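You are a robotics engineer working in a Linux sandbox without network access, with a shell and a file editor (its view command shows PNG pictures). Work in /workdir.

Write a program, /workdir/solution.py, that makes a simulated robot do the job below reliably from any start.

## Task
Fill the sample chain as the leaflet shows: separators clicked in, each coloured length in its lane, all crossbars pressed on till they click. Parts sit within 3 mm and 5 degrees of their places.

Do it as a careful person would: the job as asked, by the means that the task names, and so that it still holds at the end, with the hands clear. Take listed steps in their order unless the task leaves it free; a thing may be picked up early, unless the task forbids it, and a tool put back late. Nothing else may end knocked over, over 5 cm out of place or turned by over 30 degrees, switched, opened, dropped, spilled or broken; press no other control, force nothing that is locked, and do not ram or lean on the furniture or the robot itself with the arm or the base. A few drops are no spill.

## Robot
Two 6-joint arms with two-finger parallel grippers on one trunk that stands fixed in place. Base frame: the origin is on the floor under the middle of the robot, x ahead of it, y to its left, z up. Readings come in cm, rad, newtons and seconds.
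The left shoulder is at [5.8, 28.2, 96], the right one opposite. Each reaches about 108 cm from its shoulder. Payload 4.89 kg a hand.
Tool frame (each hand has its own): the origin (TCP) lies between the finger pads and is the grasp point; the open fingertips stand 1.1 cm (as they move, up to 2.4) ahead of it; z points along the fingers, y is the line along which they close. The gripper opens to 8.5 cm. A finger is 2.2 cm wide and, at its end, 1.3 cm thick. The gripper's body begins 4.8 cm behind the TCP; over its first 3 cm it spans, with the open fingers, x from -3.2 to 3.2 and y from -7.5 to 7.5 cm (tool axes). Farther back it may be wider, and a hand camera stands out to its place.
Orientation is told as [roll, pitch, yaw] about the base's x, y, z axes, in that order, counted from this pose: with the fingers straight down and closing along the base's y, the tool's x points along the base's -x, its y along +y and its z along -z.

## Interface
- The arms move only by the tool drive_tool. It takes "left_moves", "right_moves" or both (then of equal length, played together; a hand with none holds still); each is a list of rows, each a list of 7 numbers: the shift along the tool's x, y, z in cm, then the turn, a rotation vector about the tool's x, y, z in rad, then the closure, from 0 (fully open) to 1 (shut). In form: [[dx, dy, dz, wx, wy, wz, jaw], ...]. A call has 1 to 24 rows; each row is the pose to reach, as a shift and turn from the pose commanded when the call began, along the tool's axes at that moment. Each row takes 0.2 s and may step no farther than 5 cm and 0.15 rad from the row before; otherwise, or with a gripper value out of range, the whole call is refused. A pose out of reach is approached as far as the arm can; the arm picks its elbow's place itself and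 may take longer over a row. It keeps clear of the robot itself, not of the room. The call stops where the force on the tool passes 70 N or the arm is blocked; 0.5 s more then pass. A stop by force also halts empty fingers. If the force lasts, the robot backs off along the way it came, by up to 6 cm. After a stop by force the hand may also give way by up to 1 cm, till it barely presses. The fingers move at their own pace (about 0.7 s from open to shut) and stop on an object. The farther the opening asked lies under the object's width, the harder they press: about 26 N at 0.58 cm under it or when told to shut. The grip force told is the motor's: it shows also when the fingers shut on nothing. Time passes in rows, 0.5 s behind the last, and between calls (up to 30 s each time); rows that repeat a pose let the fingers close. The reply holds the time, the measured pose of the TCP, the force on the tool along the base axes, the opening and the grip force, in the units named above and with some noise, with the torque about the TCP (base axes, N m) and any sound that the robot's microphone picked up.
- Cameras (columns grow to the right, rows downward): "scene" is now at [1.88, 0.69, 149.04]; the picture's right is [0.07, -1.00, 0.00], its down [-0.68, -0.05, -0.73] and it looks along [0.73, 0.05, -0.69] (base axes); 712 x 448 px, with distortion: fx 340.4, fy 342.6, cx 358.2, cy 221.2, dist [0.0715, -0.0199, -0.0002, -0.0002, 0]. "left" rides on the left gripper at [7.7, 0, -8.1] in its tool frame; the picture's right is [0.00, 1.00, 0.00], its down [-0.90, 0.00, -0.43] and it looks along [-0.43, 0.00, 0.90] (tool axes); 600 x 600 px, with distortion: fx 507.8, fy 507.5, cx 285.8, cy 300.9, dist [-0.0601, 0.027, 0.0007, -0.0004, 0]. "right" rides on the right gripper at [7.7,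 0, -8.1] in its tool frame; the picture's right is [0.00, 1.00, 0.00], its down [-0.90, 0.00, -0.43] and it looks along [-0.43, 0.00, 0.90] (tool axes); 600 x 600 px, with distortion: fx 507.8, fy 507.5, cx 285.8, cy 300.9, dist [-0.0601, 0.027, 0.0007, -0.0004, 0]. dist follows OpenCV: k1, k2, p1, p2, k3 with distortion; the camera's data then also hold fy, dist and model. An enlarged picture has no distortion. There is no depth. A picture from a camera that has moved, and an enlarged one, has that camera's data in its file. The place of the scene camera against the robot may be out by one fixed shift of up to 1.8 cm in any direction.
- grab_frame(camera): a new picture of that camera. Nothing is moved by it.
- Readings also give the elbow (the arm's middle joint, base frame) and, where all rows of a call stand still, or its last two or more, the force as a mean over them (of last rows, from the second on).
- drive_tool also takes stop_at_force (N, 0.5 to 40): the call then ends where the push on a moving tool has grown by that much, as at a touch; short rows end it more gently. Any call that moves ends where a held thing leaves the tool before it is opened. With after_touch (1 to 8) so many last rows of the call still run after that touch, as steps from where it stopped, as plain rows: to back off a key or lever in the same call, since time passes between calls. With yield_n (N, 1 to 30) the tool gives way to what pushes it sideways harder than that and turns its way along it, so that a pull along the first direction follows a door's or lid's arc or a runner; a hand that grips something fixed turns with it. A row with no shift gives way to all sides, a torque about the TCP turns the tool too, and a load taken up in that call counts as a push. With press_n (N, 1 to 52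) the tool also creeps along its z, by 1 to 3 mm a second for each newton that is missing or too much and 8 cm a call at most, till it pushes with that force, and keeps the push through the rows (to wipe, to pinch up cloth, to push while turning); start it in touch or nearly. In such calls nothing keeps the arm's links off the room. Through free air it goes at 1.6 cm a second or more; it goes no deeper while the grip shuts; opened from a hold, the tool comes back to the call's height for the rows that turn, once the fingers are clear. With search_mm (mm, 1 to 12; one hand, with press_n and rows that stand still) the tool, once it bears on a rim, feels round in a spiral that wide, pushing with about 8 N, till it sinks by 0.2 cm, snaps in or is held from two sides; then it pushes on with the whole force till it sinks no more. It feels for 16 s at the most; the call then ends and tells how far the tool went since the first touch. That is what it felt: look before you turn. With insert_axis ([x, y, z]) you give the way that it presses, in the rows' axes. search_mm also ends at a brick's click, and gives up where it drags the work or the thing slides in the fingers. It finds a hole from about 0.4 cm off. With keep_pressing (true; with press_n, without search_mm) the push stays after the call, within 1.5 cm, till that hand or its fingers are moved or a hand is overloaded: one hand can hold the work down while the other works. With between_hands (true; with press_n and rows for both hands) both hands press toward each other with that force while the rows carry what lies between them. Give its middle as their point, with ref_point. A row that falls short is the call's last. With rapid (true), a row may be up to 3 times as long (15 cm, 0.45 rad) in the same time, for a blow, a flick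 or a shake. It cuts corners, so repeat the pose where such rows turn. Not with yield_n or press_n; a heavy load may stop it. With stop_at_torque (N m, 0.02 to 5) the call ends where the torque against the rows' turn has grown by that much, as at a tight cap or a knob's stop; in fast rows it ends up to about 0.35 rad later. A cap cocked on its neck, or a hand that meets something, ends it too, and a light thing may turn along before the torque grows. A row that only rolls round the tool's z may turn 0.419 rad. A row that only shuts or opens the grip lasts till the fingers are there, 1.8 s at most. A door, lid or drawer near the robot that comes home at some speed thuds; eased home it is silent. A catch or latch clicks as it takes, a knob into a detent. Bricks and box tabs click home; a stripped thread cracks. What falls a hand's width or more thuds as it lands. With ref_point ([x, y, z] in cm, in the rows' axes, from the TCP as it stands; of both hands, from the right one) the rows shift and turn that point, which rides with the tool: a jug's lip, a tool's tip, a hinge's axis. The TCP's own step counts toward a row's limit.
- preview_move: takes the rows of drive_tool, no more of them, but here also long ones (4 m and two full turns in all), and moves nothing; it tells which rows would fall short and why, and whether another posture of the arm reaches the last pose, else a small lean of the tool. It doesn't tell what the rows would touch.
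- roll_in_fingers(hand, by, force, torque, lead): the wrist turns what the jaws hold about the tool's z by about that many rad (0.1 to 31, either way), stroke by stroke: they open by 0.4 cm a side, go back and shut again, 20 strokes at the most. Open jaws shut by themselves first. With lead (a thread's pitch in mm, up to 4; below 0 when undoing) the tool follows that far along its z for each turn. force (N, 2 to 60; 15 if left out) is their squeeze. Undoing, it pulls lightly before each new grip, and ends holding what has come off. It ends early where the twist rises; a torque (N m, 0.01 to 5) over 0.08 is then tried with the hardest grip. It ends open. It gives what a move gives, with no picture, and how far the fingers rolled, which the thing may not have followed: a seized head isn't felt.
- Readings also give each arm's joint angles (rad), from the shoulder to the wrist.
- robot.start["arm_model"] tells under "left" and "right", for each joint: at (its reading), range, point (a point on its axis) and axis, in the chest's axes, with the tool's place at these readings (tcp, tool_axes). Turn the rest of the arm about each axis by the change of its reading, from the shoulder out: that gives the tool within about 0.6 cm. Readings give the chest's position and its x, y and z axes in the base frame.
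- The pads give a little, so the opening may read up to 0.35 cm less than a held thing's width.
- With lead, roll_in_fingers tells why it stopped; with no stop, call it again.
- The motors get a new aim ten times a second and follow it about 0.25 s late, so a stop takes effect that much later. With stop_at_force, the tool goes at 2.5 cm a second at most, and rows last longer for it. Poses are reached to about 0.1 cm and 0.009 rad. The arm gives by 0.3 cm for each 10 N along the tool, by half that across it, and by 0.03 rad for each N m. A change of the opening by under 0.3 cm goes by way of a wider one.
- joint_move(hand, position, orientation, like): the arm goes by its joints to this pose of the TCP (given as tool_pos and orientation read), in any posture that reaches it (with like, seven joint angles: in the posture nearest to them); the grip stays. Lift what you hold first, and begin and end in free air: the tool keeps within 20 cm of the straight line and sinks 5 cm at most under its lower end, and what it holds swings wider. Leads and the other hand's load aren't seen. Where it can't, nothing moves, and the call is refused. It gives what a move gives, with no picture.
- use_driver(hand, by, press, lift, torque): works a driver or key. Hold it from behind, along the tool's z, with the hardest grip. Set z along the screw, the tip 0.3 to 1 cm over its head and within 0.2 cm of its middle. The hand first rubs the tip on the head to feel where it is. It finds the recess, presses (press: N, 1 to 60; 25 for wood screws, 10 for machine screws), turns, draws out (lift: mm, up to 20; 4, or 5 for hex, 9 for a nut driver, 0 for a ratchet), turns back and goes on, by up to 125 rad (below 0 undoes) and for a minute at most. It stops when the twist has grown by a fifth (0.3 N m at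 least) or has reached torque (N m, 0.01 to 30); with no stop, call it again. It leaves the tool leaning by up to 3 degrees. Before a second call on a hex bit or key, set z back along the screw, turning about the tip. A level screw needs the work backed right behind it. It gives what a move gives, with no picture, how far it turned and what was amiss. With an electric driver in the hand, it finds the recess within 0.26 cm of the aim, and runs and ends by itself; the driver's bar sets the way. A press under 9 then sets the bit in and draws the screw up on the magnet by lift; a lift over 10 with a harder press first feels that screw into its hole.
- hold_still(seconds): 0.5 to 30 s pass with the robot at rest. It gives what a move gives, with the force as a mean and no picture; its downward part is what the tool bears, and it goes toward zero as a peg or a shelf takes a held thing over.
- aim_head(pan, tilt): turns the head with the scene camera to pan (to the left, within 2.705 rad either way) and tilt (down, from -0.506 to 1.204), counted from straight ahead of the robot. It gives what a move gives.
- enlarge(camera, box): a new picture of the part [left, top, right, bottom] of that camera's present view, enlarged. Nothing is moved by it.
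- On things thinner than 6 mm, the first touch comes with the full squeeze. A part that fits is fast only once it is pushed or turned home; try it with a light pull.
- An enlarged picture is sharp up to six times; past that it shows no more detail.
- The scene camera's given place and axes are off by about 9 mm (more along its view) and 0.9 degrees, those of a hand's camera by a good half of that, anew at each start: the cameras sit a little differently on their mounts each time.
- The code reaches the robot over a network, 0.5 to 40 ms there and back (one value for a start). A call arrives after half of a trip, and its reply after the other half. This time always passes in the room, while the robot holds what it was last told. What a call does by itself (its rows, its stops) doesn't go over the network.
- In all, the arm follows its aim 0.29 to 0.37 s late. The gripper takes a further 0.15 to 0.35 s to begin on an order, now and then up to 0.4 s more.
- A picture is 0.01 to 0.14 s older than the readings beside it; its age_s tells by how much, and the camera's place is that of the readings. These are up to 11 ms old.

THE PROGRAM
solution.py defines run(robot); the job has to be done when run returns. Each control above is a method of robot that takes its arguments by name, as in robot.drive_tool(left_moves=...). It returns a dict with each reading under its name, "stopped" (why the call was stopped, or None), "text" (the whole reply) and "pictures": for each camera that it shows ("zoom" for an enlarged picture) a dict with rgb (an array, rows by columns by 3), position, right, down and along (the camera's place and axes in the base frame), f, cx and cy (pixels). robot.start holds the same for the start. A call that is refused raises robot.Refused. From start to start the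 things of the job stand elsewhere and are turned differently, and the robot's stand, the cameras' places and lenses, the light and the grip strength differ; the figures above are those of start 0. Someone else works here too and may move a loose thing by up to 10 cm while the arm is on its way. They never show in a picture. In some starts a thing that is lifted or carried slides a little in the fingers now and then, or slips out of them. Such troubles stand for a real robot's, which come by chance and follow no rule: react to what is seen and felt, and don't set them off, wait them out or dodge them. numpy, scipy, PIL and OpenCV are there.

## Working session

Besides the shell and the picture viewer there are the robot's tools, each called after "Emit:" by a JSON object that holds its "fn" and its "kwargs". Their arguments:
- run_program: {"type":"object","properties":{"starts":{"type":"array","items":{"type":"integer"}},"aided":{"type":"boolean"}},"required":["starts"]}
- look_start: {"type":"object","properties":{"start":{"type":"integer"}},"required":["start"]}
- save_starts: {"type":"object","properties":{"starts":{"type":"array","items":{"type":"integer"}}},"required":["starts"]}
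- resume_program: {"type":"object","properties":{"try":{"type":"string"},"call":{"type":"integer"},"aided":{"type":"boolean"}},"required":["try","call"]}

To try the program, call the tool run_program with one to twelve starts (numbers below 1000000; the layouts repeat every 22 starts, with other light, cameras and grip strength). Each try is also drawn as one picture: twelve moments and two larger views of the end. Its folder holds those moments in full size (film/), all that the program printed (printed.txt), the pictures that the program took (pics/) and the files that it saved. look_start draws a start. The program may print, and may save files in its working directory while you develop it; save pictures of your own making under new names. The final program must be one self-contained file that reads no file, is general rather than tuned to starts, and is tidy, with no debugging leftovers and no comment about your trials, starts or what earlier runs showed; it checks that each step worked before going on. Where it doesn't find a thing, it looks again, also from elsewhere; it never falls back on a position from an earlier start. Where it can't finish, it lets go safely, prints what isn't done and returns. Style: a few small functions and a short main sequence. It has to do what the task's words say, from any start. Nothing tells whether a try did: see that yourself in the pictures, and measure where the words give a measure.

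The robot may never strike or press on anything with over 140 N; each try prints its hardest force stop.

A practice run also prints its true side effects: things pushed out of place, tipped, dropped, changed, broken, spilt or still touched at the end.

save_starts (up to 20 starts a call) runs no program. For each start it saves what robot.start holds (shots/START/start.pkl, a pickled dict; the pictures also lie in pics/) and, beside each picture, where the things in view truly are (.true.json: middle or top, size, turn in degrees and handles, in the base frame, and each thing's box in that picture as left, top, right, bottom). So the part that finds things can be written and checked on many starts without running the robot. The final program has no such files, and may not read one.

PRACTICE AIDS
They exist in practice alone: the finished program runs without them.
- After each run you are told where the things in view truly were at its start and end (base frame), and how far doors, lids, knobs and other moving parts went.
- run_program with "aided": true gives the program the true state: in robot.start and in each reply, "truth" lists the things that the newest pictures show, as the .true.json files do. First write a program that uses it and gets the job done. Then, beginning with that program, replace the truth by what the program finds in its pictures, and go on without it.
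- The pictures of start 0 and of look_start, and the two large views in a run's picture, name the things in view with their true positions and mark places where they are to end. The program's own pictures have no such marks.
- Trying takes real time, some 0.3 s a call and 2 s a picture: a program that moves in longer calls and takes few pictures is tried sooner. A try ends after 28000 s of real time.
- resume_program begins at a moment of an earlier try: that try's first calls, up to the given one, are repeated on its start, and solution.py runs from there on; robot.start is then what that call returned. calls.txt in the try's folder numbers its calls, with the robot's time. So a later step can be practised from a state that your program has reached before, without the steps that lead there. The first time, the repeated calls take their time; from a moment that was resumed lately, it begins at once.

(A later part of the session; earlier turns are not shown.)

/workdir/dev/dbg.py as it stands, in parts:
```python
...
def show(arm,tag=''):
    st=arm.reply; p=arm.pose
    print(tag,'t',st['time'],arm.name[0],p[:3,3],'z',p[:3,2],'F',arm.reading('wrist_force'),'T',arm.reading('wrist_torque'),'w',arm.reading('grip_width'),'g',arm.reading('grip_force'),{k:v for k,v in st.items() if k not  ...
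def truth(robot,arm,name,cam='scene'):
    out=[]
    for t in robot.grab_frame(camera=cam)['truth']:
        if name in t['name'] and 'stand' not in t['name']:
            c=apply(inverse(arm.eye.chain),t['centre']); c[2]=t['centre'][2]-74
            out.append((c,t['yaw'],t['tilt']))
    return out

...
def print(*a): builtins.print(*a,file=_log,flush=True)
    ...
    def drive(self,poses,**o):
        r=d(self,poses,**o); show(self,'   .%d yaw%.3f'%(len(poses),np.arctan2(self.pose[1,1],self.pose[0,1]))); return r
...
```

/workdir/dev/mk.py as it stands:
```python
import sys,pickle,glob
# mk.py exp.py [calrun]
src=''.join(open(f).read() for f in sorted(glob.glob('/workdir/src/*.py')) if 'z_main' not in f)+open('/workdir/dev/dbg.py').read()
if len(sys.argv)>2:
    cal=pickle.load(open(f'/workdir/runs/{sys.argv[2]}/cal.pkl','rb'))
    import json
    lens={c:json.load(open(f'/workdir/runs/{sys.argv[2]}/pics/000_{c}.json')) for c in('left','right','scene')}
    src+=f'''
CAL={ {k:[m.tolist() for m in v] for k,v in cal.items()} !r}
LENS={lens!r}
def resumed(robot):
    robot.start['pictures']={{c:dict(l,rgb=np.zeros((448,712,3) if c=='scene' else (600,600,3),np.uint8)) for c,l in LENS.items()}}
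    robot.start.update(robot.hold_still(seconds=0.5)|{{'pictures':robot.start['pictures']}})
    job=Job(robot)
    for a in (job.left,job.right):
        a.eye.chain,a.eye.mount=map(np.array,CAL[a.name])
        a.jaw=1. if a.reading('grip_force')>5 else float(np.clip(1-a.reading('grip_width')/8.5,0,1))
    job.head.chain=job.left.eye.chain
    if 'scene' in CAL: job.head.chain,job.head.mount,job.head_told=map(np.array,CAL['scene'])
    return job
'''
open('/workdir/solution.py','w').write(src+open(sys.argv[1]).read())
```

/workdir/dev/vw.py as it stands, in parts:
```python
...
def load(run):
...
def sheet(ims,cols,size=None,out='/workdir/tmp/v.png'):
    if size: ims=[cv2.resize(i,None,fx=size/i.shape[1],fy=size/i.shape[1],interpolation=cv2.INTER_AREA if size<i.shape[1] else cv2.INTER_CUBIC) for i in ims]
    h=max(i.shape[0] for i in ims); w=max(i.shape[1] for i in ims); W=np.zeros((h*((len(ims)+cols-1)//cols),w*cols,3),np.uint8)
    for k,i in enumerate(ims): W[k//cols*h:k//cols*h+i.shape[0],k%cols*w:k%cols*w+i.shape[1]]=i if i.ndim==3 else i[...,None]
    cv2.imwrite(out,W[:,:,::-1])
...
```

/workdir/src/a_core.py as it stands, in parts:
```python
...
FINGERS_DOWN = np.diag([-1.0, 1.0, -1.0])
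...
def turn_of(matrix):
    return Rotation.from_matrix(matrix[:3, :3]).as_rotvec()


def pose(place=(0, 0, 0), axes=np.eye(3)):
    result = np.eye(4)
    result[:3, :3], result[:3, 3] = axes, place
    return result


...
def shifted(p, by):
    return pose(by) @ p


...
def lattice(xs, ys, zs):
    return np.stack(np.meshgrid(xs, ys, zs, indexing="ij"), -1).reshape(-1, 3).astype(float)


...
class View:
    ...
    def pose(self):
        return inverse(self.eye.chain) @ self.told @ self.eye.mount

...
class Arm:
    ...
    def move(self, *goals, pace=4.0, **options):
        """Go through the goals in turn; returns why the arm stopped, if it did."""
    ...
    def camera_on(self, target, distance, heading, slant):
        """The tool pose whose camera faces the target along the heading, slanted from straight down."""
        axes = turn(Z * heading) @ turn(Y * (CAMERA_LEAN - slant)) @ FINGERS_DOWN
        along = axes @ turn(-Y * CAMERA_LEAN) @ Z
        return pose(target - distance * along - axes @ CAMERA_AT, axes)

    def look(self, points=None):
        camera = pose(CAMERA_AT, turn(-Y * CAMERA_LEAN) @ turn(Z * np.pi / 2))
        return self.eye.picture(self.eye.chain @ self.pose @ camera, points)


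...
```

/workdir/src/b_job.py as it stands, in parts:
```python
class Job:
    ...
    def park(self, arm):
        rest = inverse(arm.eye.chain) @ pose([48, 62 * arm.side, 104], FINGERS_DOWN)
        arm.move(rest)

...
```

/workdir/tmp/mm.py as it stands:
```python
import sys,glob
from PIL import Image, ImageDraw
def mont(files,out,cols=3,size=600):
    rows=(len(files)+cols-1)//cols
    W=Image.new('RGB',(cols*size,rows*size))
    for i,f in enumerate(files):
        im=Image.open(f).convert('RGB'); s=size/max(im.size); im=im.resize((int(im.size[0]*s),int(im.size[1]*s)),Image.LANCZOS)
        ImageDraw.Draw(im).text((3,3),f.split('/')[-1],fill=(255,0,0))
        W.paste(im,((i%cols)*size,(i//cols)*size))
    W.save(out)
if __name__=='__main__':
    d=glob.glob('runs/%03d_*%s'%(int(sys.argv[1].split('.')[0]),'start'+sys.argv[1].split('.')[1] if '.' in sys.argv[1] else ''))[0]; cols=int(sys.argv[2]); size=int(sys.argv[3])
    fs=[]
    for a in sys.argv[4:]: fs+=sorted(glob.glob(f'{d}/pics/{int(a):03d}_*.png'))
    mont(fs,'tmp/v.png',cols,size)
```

```bash
cd /workdir && sed -E 's/T \[[^]]*\] //; s/np.float64//g' runs/014_start16/log.txt | cut -c1-330; ls runs/014_start16/pics | grep png | tr '\n' ' '
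```

```text
posture ((47.27868521900268), (-1.16672241127725))
shut t 69.8 r [ -9.513 -35.826   3.096] z [ 0.002  0.006 -1.   ] F [-0.7  0.9  0.7] w 2.0 g 32.3  
search t 92.0 r [ -0.033 -11.313   6.826] z [-0.     0.021 -1.   ] F [-1.  -0.8  1. ] w 2.0 g 31.3 {'the right tool went since the first touch': [-0.01, -0.37, -0.46]} stopped in row 4 (right hand): it sank and bears again, or i
  rel [-0.03  -0.083  0.037] stopped in row 4 (right hand): it sank and bears again, or is held from two sides; the commanded pose is now the measured one
[(array([ -0.083, -11.283,   4.5  ]), 90.0, 0)]
posture ((50.60469500105615), (-1.1164335387938238))
shut t 103.3 r [ -9.071 -22.388   3.146] z [ 0.004 -0.002 -1.   ] F [-0.2 -0.2 -0.2] w 2.01 g 31.6  
search t 121.3 r [ 0.222 -5.645  7.136] z [ 0.014 -0.014 -1.   ] F [-0.2  0.9  1.5] w 2.01 g 31.7 {'the right tool went since the first touch': [-0.12, -0.04, -0.34]} stopped in row 4 (right hand): it sank and bears again, or i
  rel [ 0.285 -0.074  0.297] stopped in row 4 (right hand): it sank and bears again, or is held from two sides; the commanded pose is now the measured one
[(array([ 0.252, -5.685,  4.7  ]), -90.0, 4)]
posture ((55.27106398627837), (0.044927524814602354))
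shut t 132.8 r [  9.762 -41.584   3.226] z [ 0.518 -0.063 -0.853] F [ 0.  -0.2 -0.1] w 2.02 g 32.0  
search t 152.5 r [-1.524 -0.054  6.876] z [ 0.529 -0.01  -0.849] F [ 0.5 -0.2  2. ] w 2.02 g 32.0 {'the right tool went since the first touch': [-0.21, -0.15, -0.67], 'heard': 'snap'} stopped in row 4 (right hand): it sank and bears again, or i
  rel [-0.031 -0.088 -0.032] stopped in row 4 (right hand): it sank and bears again, or is held from two sides; the commanded pose is now the measured one
[(array([-0.014, -0.083,  4.4  ]), -90.0, 0)]
posture ((75.86544000262226), (1.46169498077303))
shut t 163.7 r [ 23.302 -38.406   3.296] z [ 0.201  0.531 -0.823] F [ 0.7 -0.5 -0.1] w 2.02 g 31.4  
giver [[  0.008   1.     -0.004  -3.   ]
 [  0.568  -0.002   0.823 -13.99 ]
 [  0.823  -0.009  -0.568  19.774]
 [  0.      0.      0.      1.   ]] ((55.50797723182028), (-1.4205830811586913))
offer t 174.8 r [ -3.009 -13.965  19.716] z [-0.006  0.824 -0.566] F [0.  0.9 0.6] w 2.02 g 31.8  
[((60.890526714302), (2.101907555100753)), ((60.890526714302), (-1.0396850984890402))]
near t 181.3 l [-3.106 -3.225 18.665] z [-0.001 -0.898 -0.44 ] F [-0.2  0.3 -0.3] w 3.61 g 0.0  
nearer t 182.6 l [-2.97  -7.386 16.805] z [ 0.007 -0.901 -0.434] F [ 0.3  0.4 -0.1] w 3.61 g 0.1  
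at t 184.2 l [-2.983 -9.646 15.645] z [-0.002 -0.901 -0.434] F [-0.8 -0.3 -0.2] w 3.61 g 0.0  
shut t 188.4 l [-3.023 -9.636 15.665] z [-0.005 -0.9   -0.436] F [-2.7  0.5  0. ] w 2.02 g 32.2  
time: 188.4
left_tool_pos: [70.59, -9.68, 89.69]
left_orientation: [0.002, -1.12, -1.573]
left_wrist_force: [-2.7, 0.5, 0.0]
left_mean force: [-1.29, 0.11, 0.21]
left_wrist_torque: [-0.03, -0.03, 0.16]
left_grip_width: 2.02
left_grip_force: 32.2
left_joint angles: [0.244, 0.881, 0.0, 1.459, 2.806, 0.508, -1.049]
left_elbow: [37.54, 33.14, 123.08]
right_tool_pos: [70.63, -13.91, 93.6]
right_orientation: [-0.016, 0.969, -1.58]
right_wrist_force: [2.6, -0.7, -1.3]
right_mean force: [1.23, -0.16, -0.39]
right_wrist_torque: [-0.01, -0.11, -0.29]
right_grip_width: 2.02
right_grip_force: 32.3
right_joint angles: [-0.082, 0.56, 0.0, 1.649, 2.077, 0.607, 1.419]
right_elbow: [28.2, -43.1, 131.85]
left joints allow a turn about the tool's z of: [1.92, -4.014]
chest position: [-0.02, -0.0, 96.0]
chest axes: [[1.0, 0.0, 0.0], [0.0, 1.0, 0.0], [0.0, 0.0, 1.0]]
head pan, tilt: [0.0, 0.759]
gone t 191.0 r [ -3.01  -19.005  23.166] z [-0.002  0.825 -0.565] F [-0.7 -0.2 -0.6] w 3.55 g 0.0  
holding t 195.1 l [-3.023 -9.636 15.655] z [-0.003 -0.9   -0.436] F [-0.3 -0.2  0. ] w 2.02 g 31.9  
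((54.11457342646741), (-2.876117797046069)) [ 0.434  0.005 -0.901]
over t 200.9 l [-0.623 11.221 10.445] z [ 0.437  0.004 -0.9  ] F [0.7 0.6 0.1] w 2.02 g 31.7  
[(array([ -0.122, -11.172,   4.5  ]), 90.0, 0), (array([ 18.98 , -28.383,   0.9  ]), -179.0, 66), (array([-0.057,  0.027,  4.4  ]), -90.0, 0), (array([ 0.407, 11.225,  8.7  ]), 90.0, 180), (array([ 0.21 , -5.574,  4.7  ]), -90.0, 4)]
054_zoom.png 063_zoom.png 064_right.png 075_zoom.png 085_zoom.png 086_right.png 097_zoom.png 106_zoom.png 107_right.png 123_zoom.png 124_zoom.png 125_zoom.png 133_zoom.png 138_zoom.png 141_zoom.png 142_left.png 
```

```bash
cd /workdir && python3 tmp/mm.py 14 3 600 54 63 85 123 125 138; cat > dev/e12.py <<'E'
def run(robot):
    job=resumed(robot); a=job.right; l=job.left
    l.move(shifted(l.pose,Z*8)); job.park(l)
    for link in (-11.2,-5.6):
        for x in (5.4,-5.4):
            c=np.array([x,link,4.8]); t=a.camera_on(c,15,np.pi if x>0 else 0,-.3); 
            t=a.camera_on(c,16,np.pi/2,0.3); a.move(shifted(t,Z*4),t,t); a.look(c+lattice([-2,2],[-2,2],[0]))
    a.jaw=1.
    for link in (-11.2,):
      for x,F in ((0,8),(0,15),(0,30),(4,20),(-4,20)):
        t=pose([x,link,5+2.4],FINGERS_DOWN); a.move(shifted(t,Z*3),shifted(t,Z*.5)); a.drive([a.pose]*10,press_n=F); show(a,f'press {x} {F}'); a.move(shifted(t,Z*3))
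        print([t for t in truth(robot,a,'crossbar',a.name) if abs(t[0][1]-link)<2])
E
python3 dev/mk.py dev/e12.py 006_start16; tail -3 runs/014_start16/calls.txt
```

```text
115 200.9 s drive_tool
116 200.9 s enlarge
117 200.9 s grab_frame
```

View /workdir/tmp/v.png

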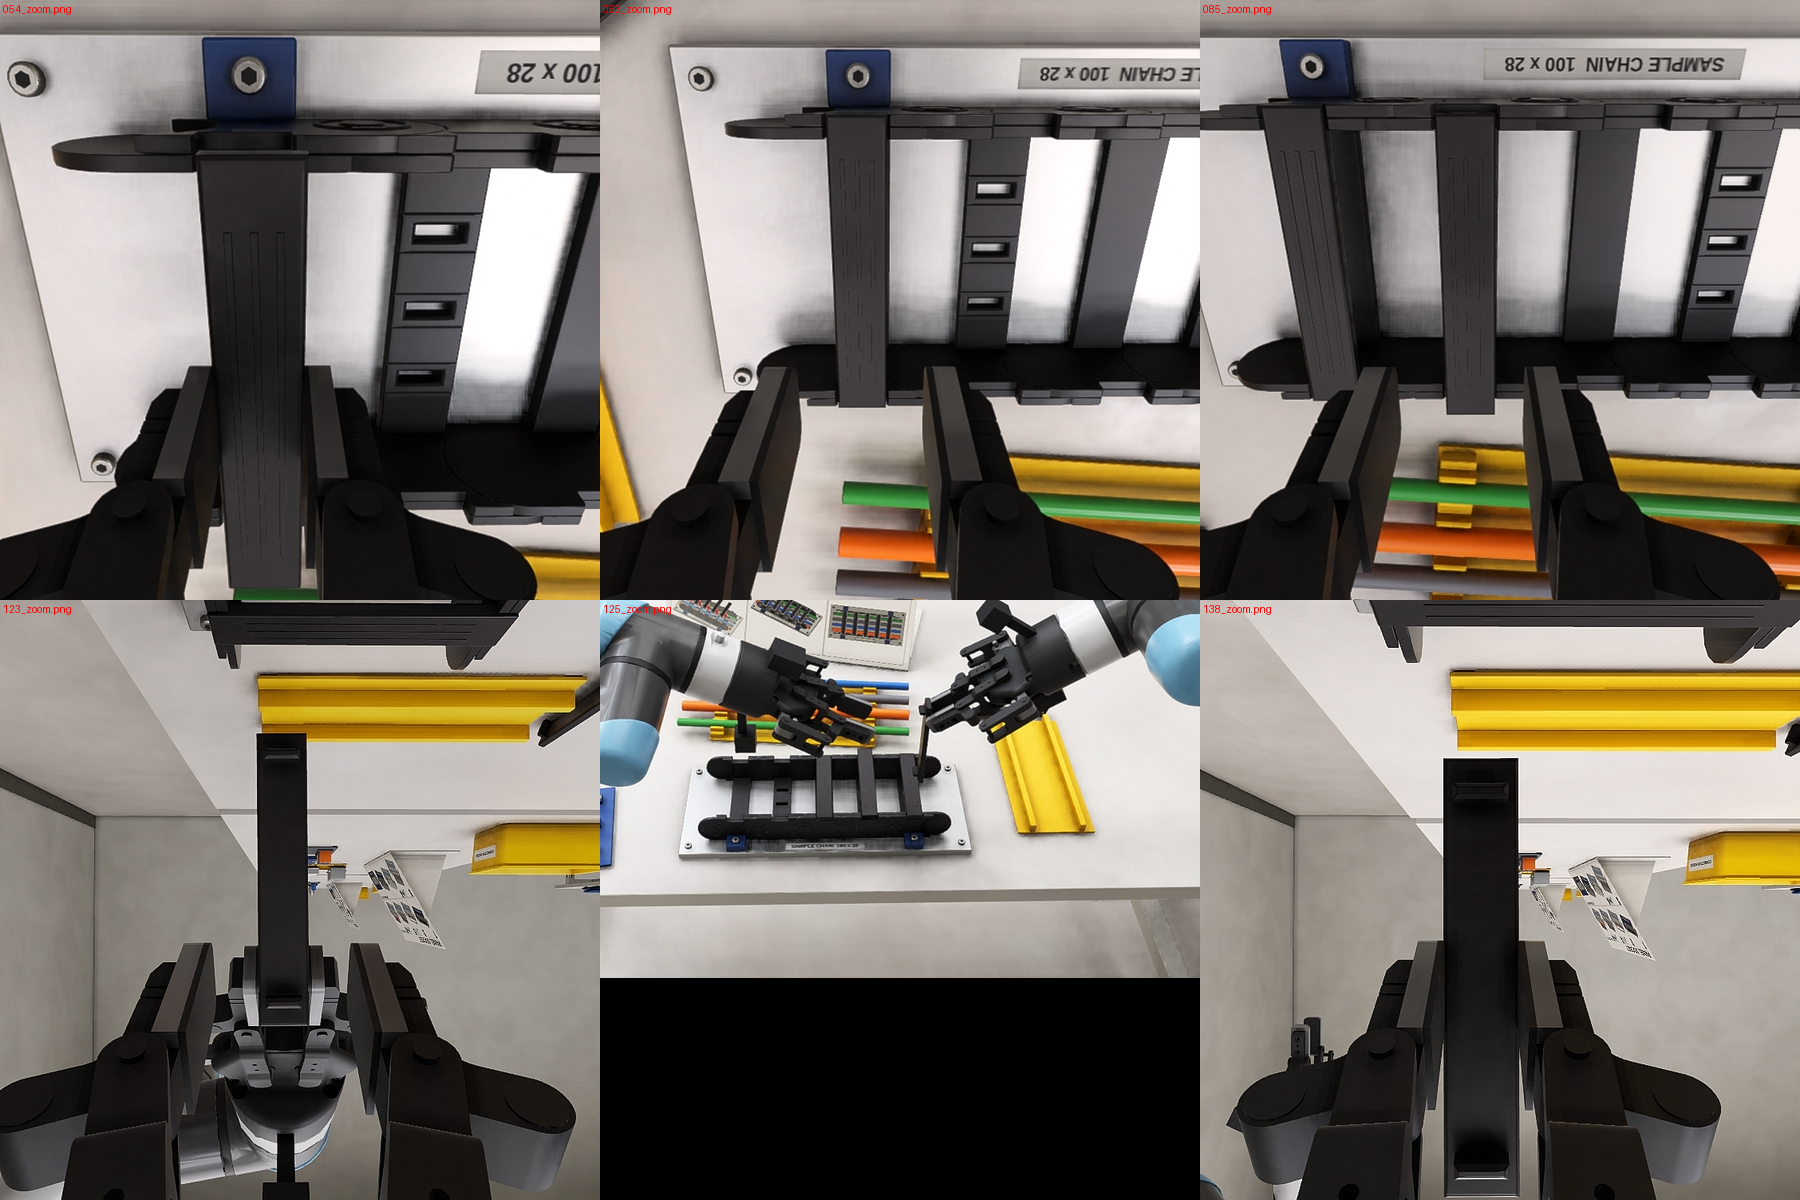

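Emit:
{"fn": "resume_program", "kwargs": {"try": "014_start16", "call": 115, "aided": true}}

```text
start 16: the program ran to its end; ended at 232 s after 33 calls; force stops 2, the hardest at 79 N; side effects: none; picture: runs/015_start16/film.png
truly, at the start (base frame, cm): orange servo cable sample middle [92.3, 4.1, 76.2], turned -95.0 degrees; blue air hose sample middle [99.5, 3.5, 76.0], turned -95.0 degrees; grey control cable sample middle [95.9, 3.8, 76.1], turned -95.0 degrees; green encoder cable sample middle [88.7, 4.5, 76.0], turned -95.0 degrees; separator middle [65.6, 35.3, 76.3], turned -82.0 degrees; separator middle [66.4, 29.8, 76.3], turned -82.0 degrees; separator middle [70.1, 36.0, 76.3], turned -82.0 degrees; separator middle [70.9, 30.4, 76.3], turned -82.0 degrees; separator middle [74.5, 36.6, 76.3], turned -82.0 degrees; separator middle [75.3, 31.1, 76.3], turned -82.0 degrees; crossbar middle [64.2, -35.8, 74.6], turned 16.0 degrees; crossbar middle [92.7, -28.3, 74.9], turned -179.0 degrees; crossbar middle [85.0, -41.6, 74.6], turned -97.0 degrees; crossbar middle [98.7, -33.7, 74.6], turned -20.0 degrees; crossbar middle [64.6, -22.4, 74.6], turned -148.0 degrees; separator stand middle [70.5, 33.2, 74.6], turned -82.0 degrees
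truly, at the end (base frame, cm): orange servo cable sample middle [92.3, 4.1, 76.2], turned -95.0 degrees; blue air hose sample middle [99.5, 3.5, 76.0], turned -95.0 degrees; grey control cable sample middle [95.9, 3.8, 76.1], turned -95.0 degrees; green encoder cable sample middle [88.7, 4.5, 76.0], turned -95.0 degrees; separator middle [65.6, 35.3, 76.3], turned -82.0 degrees; separator middle [66.4, 29.8, 76.3], turned -82.0 degrees; separator middle [70.1, 36.0, 76.3], turned -82.0 degrees; separator middle [70.9, 30.4, 76.3], turned -82.0 degrees; separator middle [74.5, 36.6, 76.3], turned -82.0 degrees; separator middle [75.3, 31.1, 76.3], turned -82.0 degrees; crossbar middle [73.5, -11.2, 78.4], turned 90.0 degrees; crossbar middle [92.7, -28.3, 74.9], turned -179.0 degrees; crossbar middle [85.0, -41.8, 74.6], turned -96.0 degrees; crossbar middle [98.7, -33.7, 74.6], turned -20.0 degrees; crossbar middle [74.0, -5.6, 78.7], turned -90.0 degrees; crossbar stand middle [80.0, -30.0, 74.9], turned -90.0 degrees
```

```bash
cd /workdir && sed -E 's/T \[[^]]*\] //; s/np.float64//g' runs/015_start16/log.txt | cut -c1-230; python3 tmp/mm.py 15 4 450 $(ls runs/015_start16/pics | grep zoom.png | cut -c1-3 | tail -4)
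```

```text
press 0 8 t 212.1 r [  0.037 -11.304   7.516] z [-0.003  0.    -1.   ] F [-2.2 -1.5  9.1] w 0.0 g 21.7 {'stops so far': '2, the hardest at 79 N'} 
[(array([ -0.083, -11.283,   4.4  ]), 90.0, 0)]
press 0 15 t 216.7 r [  0.108 -11.204   7.526] z [ 0.003 -0.002 -1.   ] F [-4.4 -0.9 15.1] w 0.0 g 21.9 {'stops so far': '2, the hardest at 79 N'} 
[(array([ -0.083, -11.283,   4.4  ]), 90.0, 0)]
press 0 30 t 221.4 r [  0.017 -11.253   7.526] z [-0.002 -0.002 -1.   ] F [-8.1 -3.6 29.1] w 0.0 g 22.2 {'stops so far': '2, the hardest at 79 N'} 
[(array([ -0.083, -11.283,   4.4  ]), 90.0, 0)]
press 4 20 t 226.2 r [  4.008 -11.148   7.526] z [ 0.002  0.003 -1.   ] F [-5.7 -2.1 18.2] w 0.0 g 21.9 {'stops so far': '2, the hardest at 79 N'} 
[(array([ -0.083, -11.283,   4.4  ]), 90.0, 0)]
press -4 20 t 231.2 r [ -3.912 -11.219   7.516] z [-0.    -0.002 -1.   ] F [-4.8 -1.9 19.3] w 0.0 g 22.0 {'stops so far': '2, the hardest at 79 N'} 
[(array([ -0.083, -11.283,   4.4  ]), 90.0, 0)]
```

View /workdir/tmp/v.png

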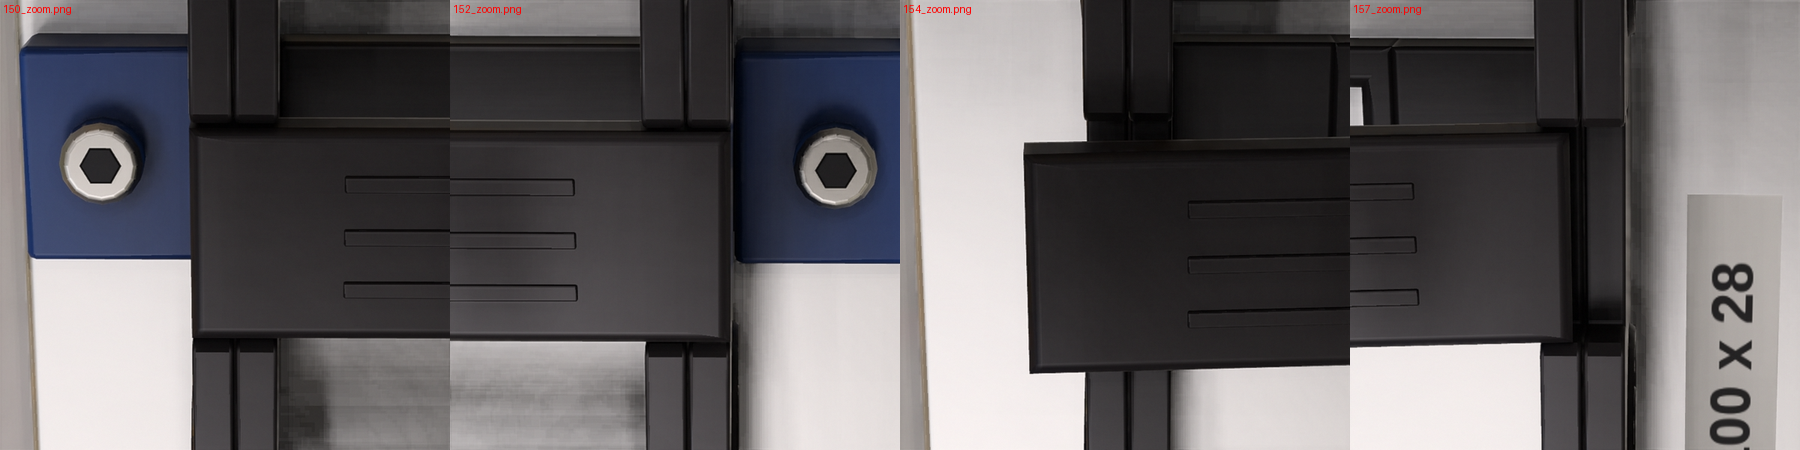

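```bash
cd /workdir
python3 - <<'E'
exec(open('dev/vw.py').read())
ims=[]
for s in (0,2,3,4,7,8,12,13,14,15,18,19):
    V,eyes=load(f'011_start{s}')
    o=eyes['left'].chain[:3,3]
    print(s,o,turn_of(eyes['left'].chain)[2].round(3),[(t['name'],(np.array(t['centre'])-o).round(1).tolist(),t['yaw'],t['size'] if s==0 else '') for t in V['truth'][0] if t['name'] not in('separator','crossbar') and 'sample' not in t['name']])
for s in (8,3,15,12):
    V,eyes=load(f'011_start{s}')
    ims+=[V[t].rgb for t in ('o_bars','o_cab')]
sheet(ims,2,712)
E
```

```text
0 [78.607  4.861 74.051] 0.002 []
2 [73.484  4.927 74.068] 0.001 []
3 [78.531  4.949 74.014] -0.002 []
4 [73.513  5.075 73.997] 0.004 [('separator stand', [-1.5, 33.6, 0.6], -87.0, '')]
7 [73.472 15.031 74.002] -0.003 [('separator stand', [1.6, 33.6, 0.6], -56.0, '')]
8 [73.497  0.035 73.964] -0.003 []
12 [73.492 -5.03  73.999] -0.003 []
13 [78.585 15.009 74.029] 0.002 [('separator stand', [-0.8, 31.4, 0.6], -98.0, '')]
14 [78.504 10.108 74.029] 0.005 []
15 [73.464  5.027 73.989] -0.001 []
18 [73.386  4.975 74.067] -0.001 []
19 [73.396  4.942 74.037] 0.001 []
```

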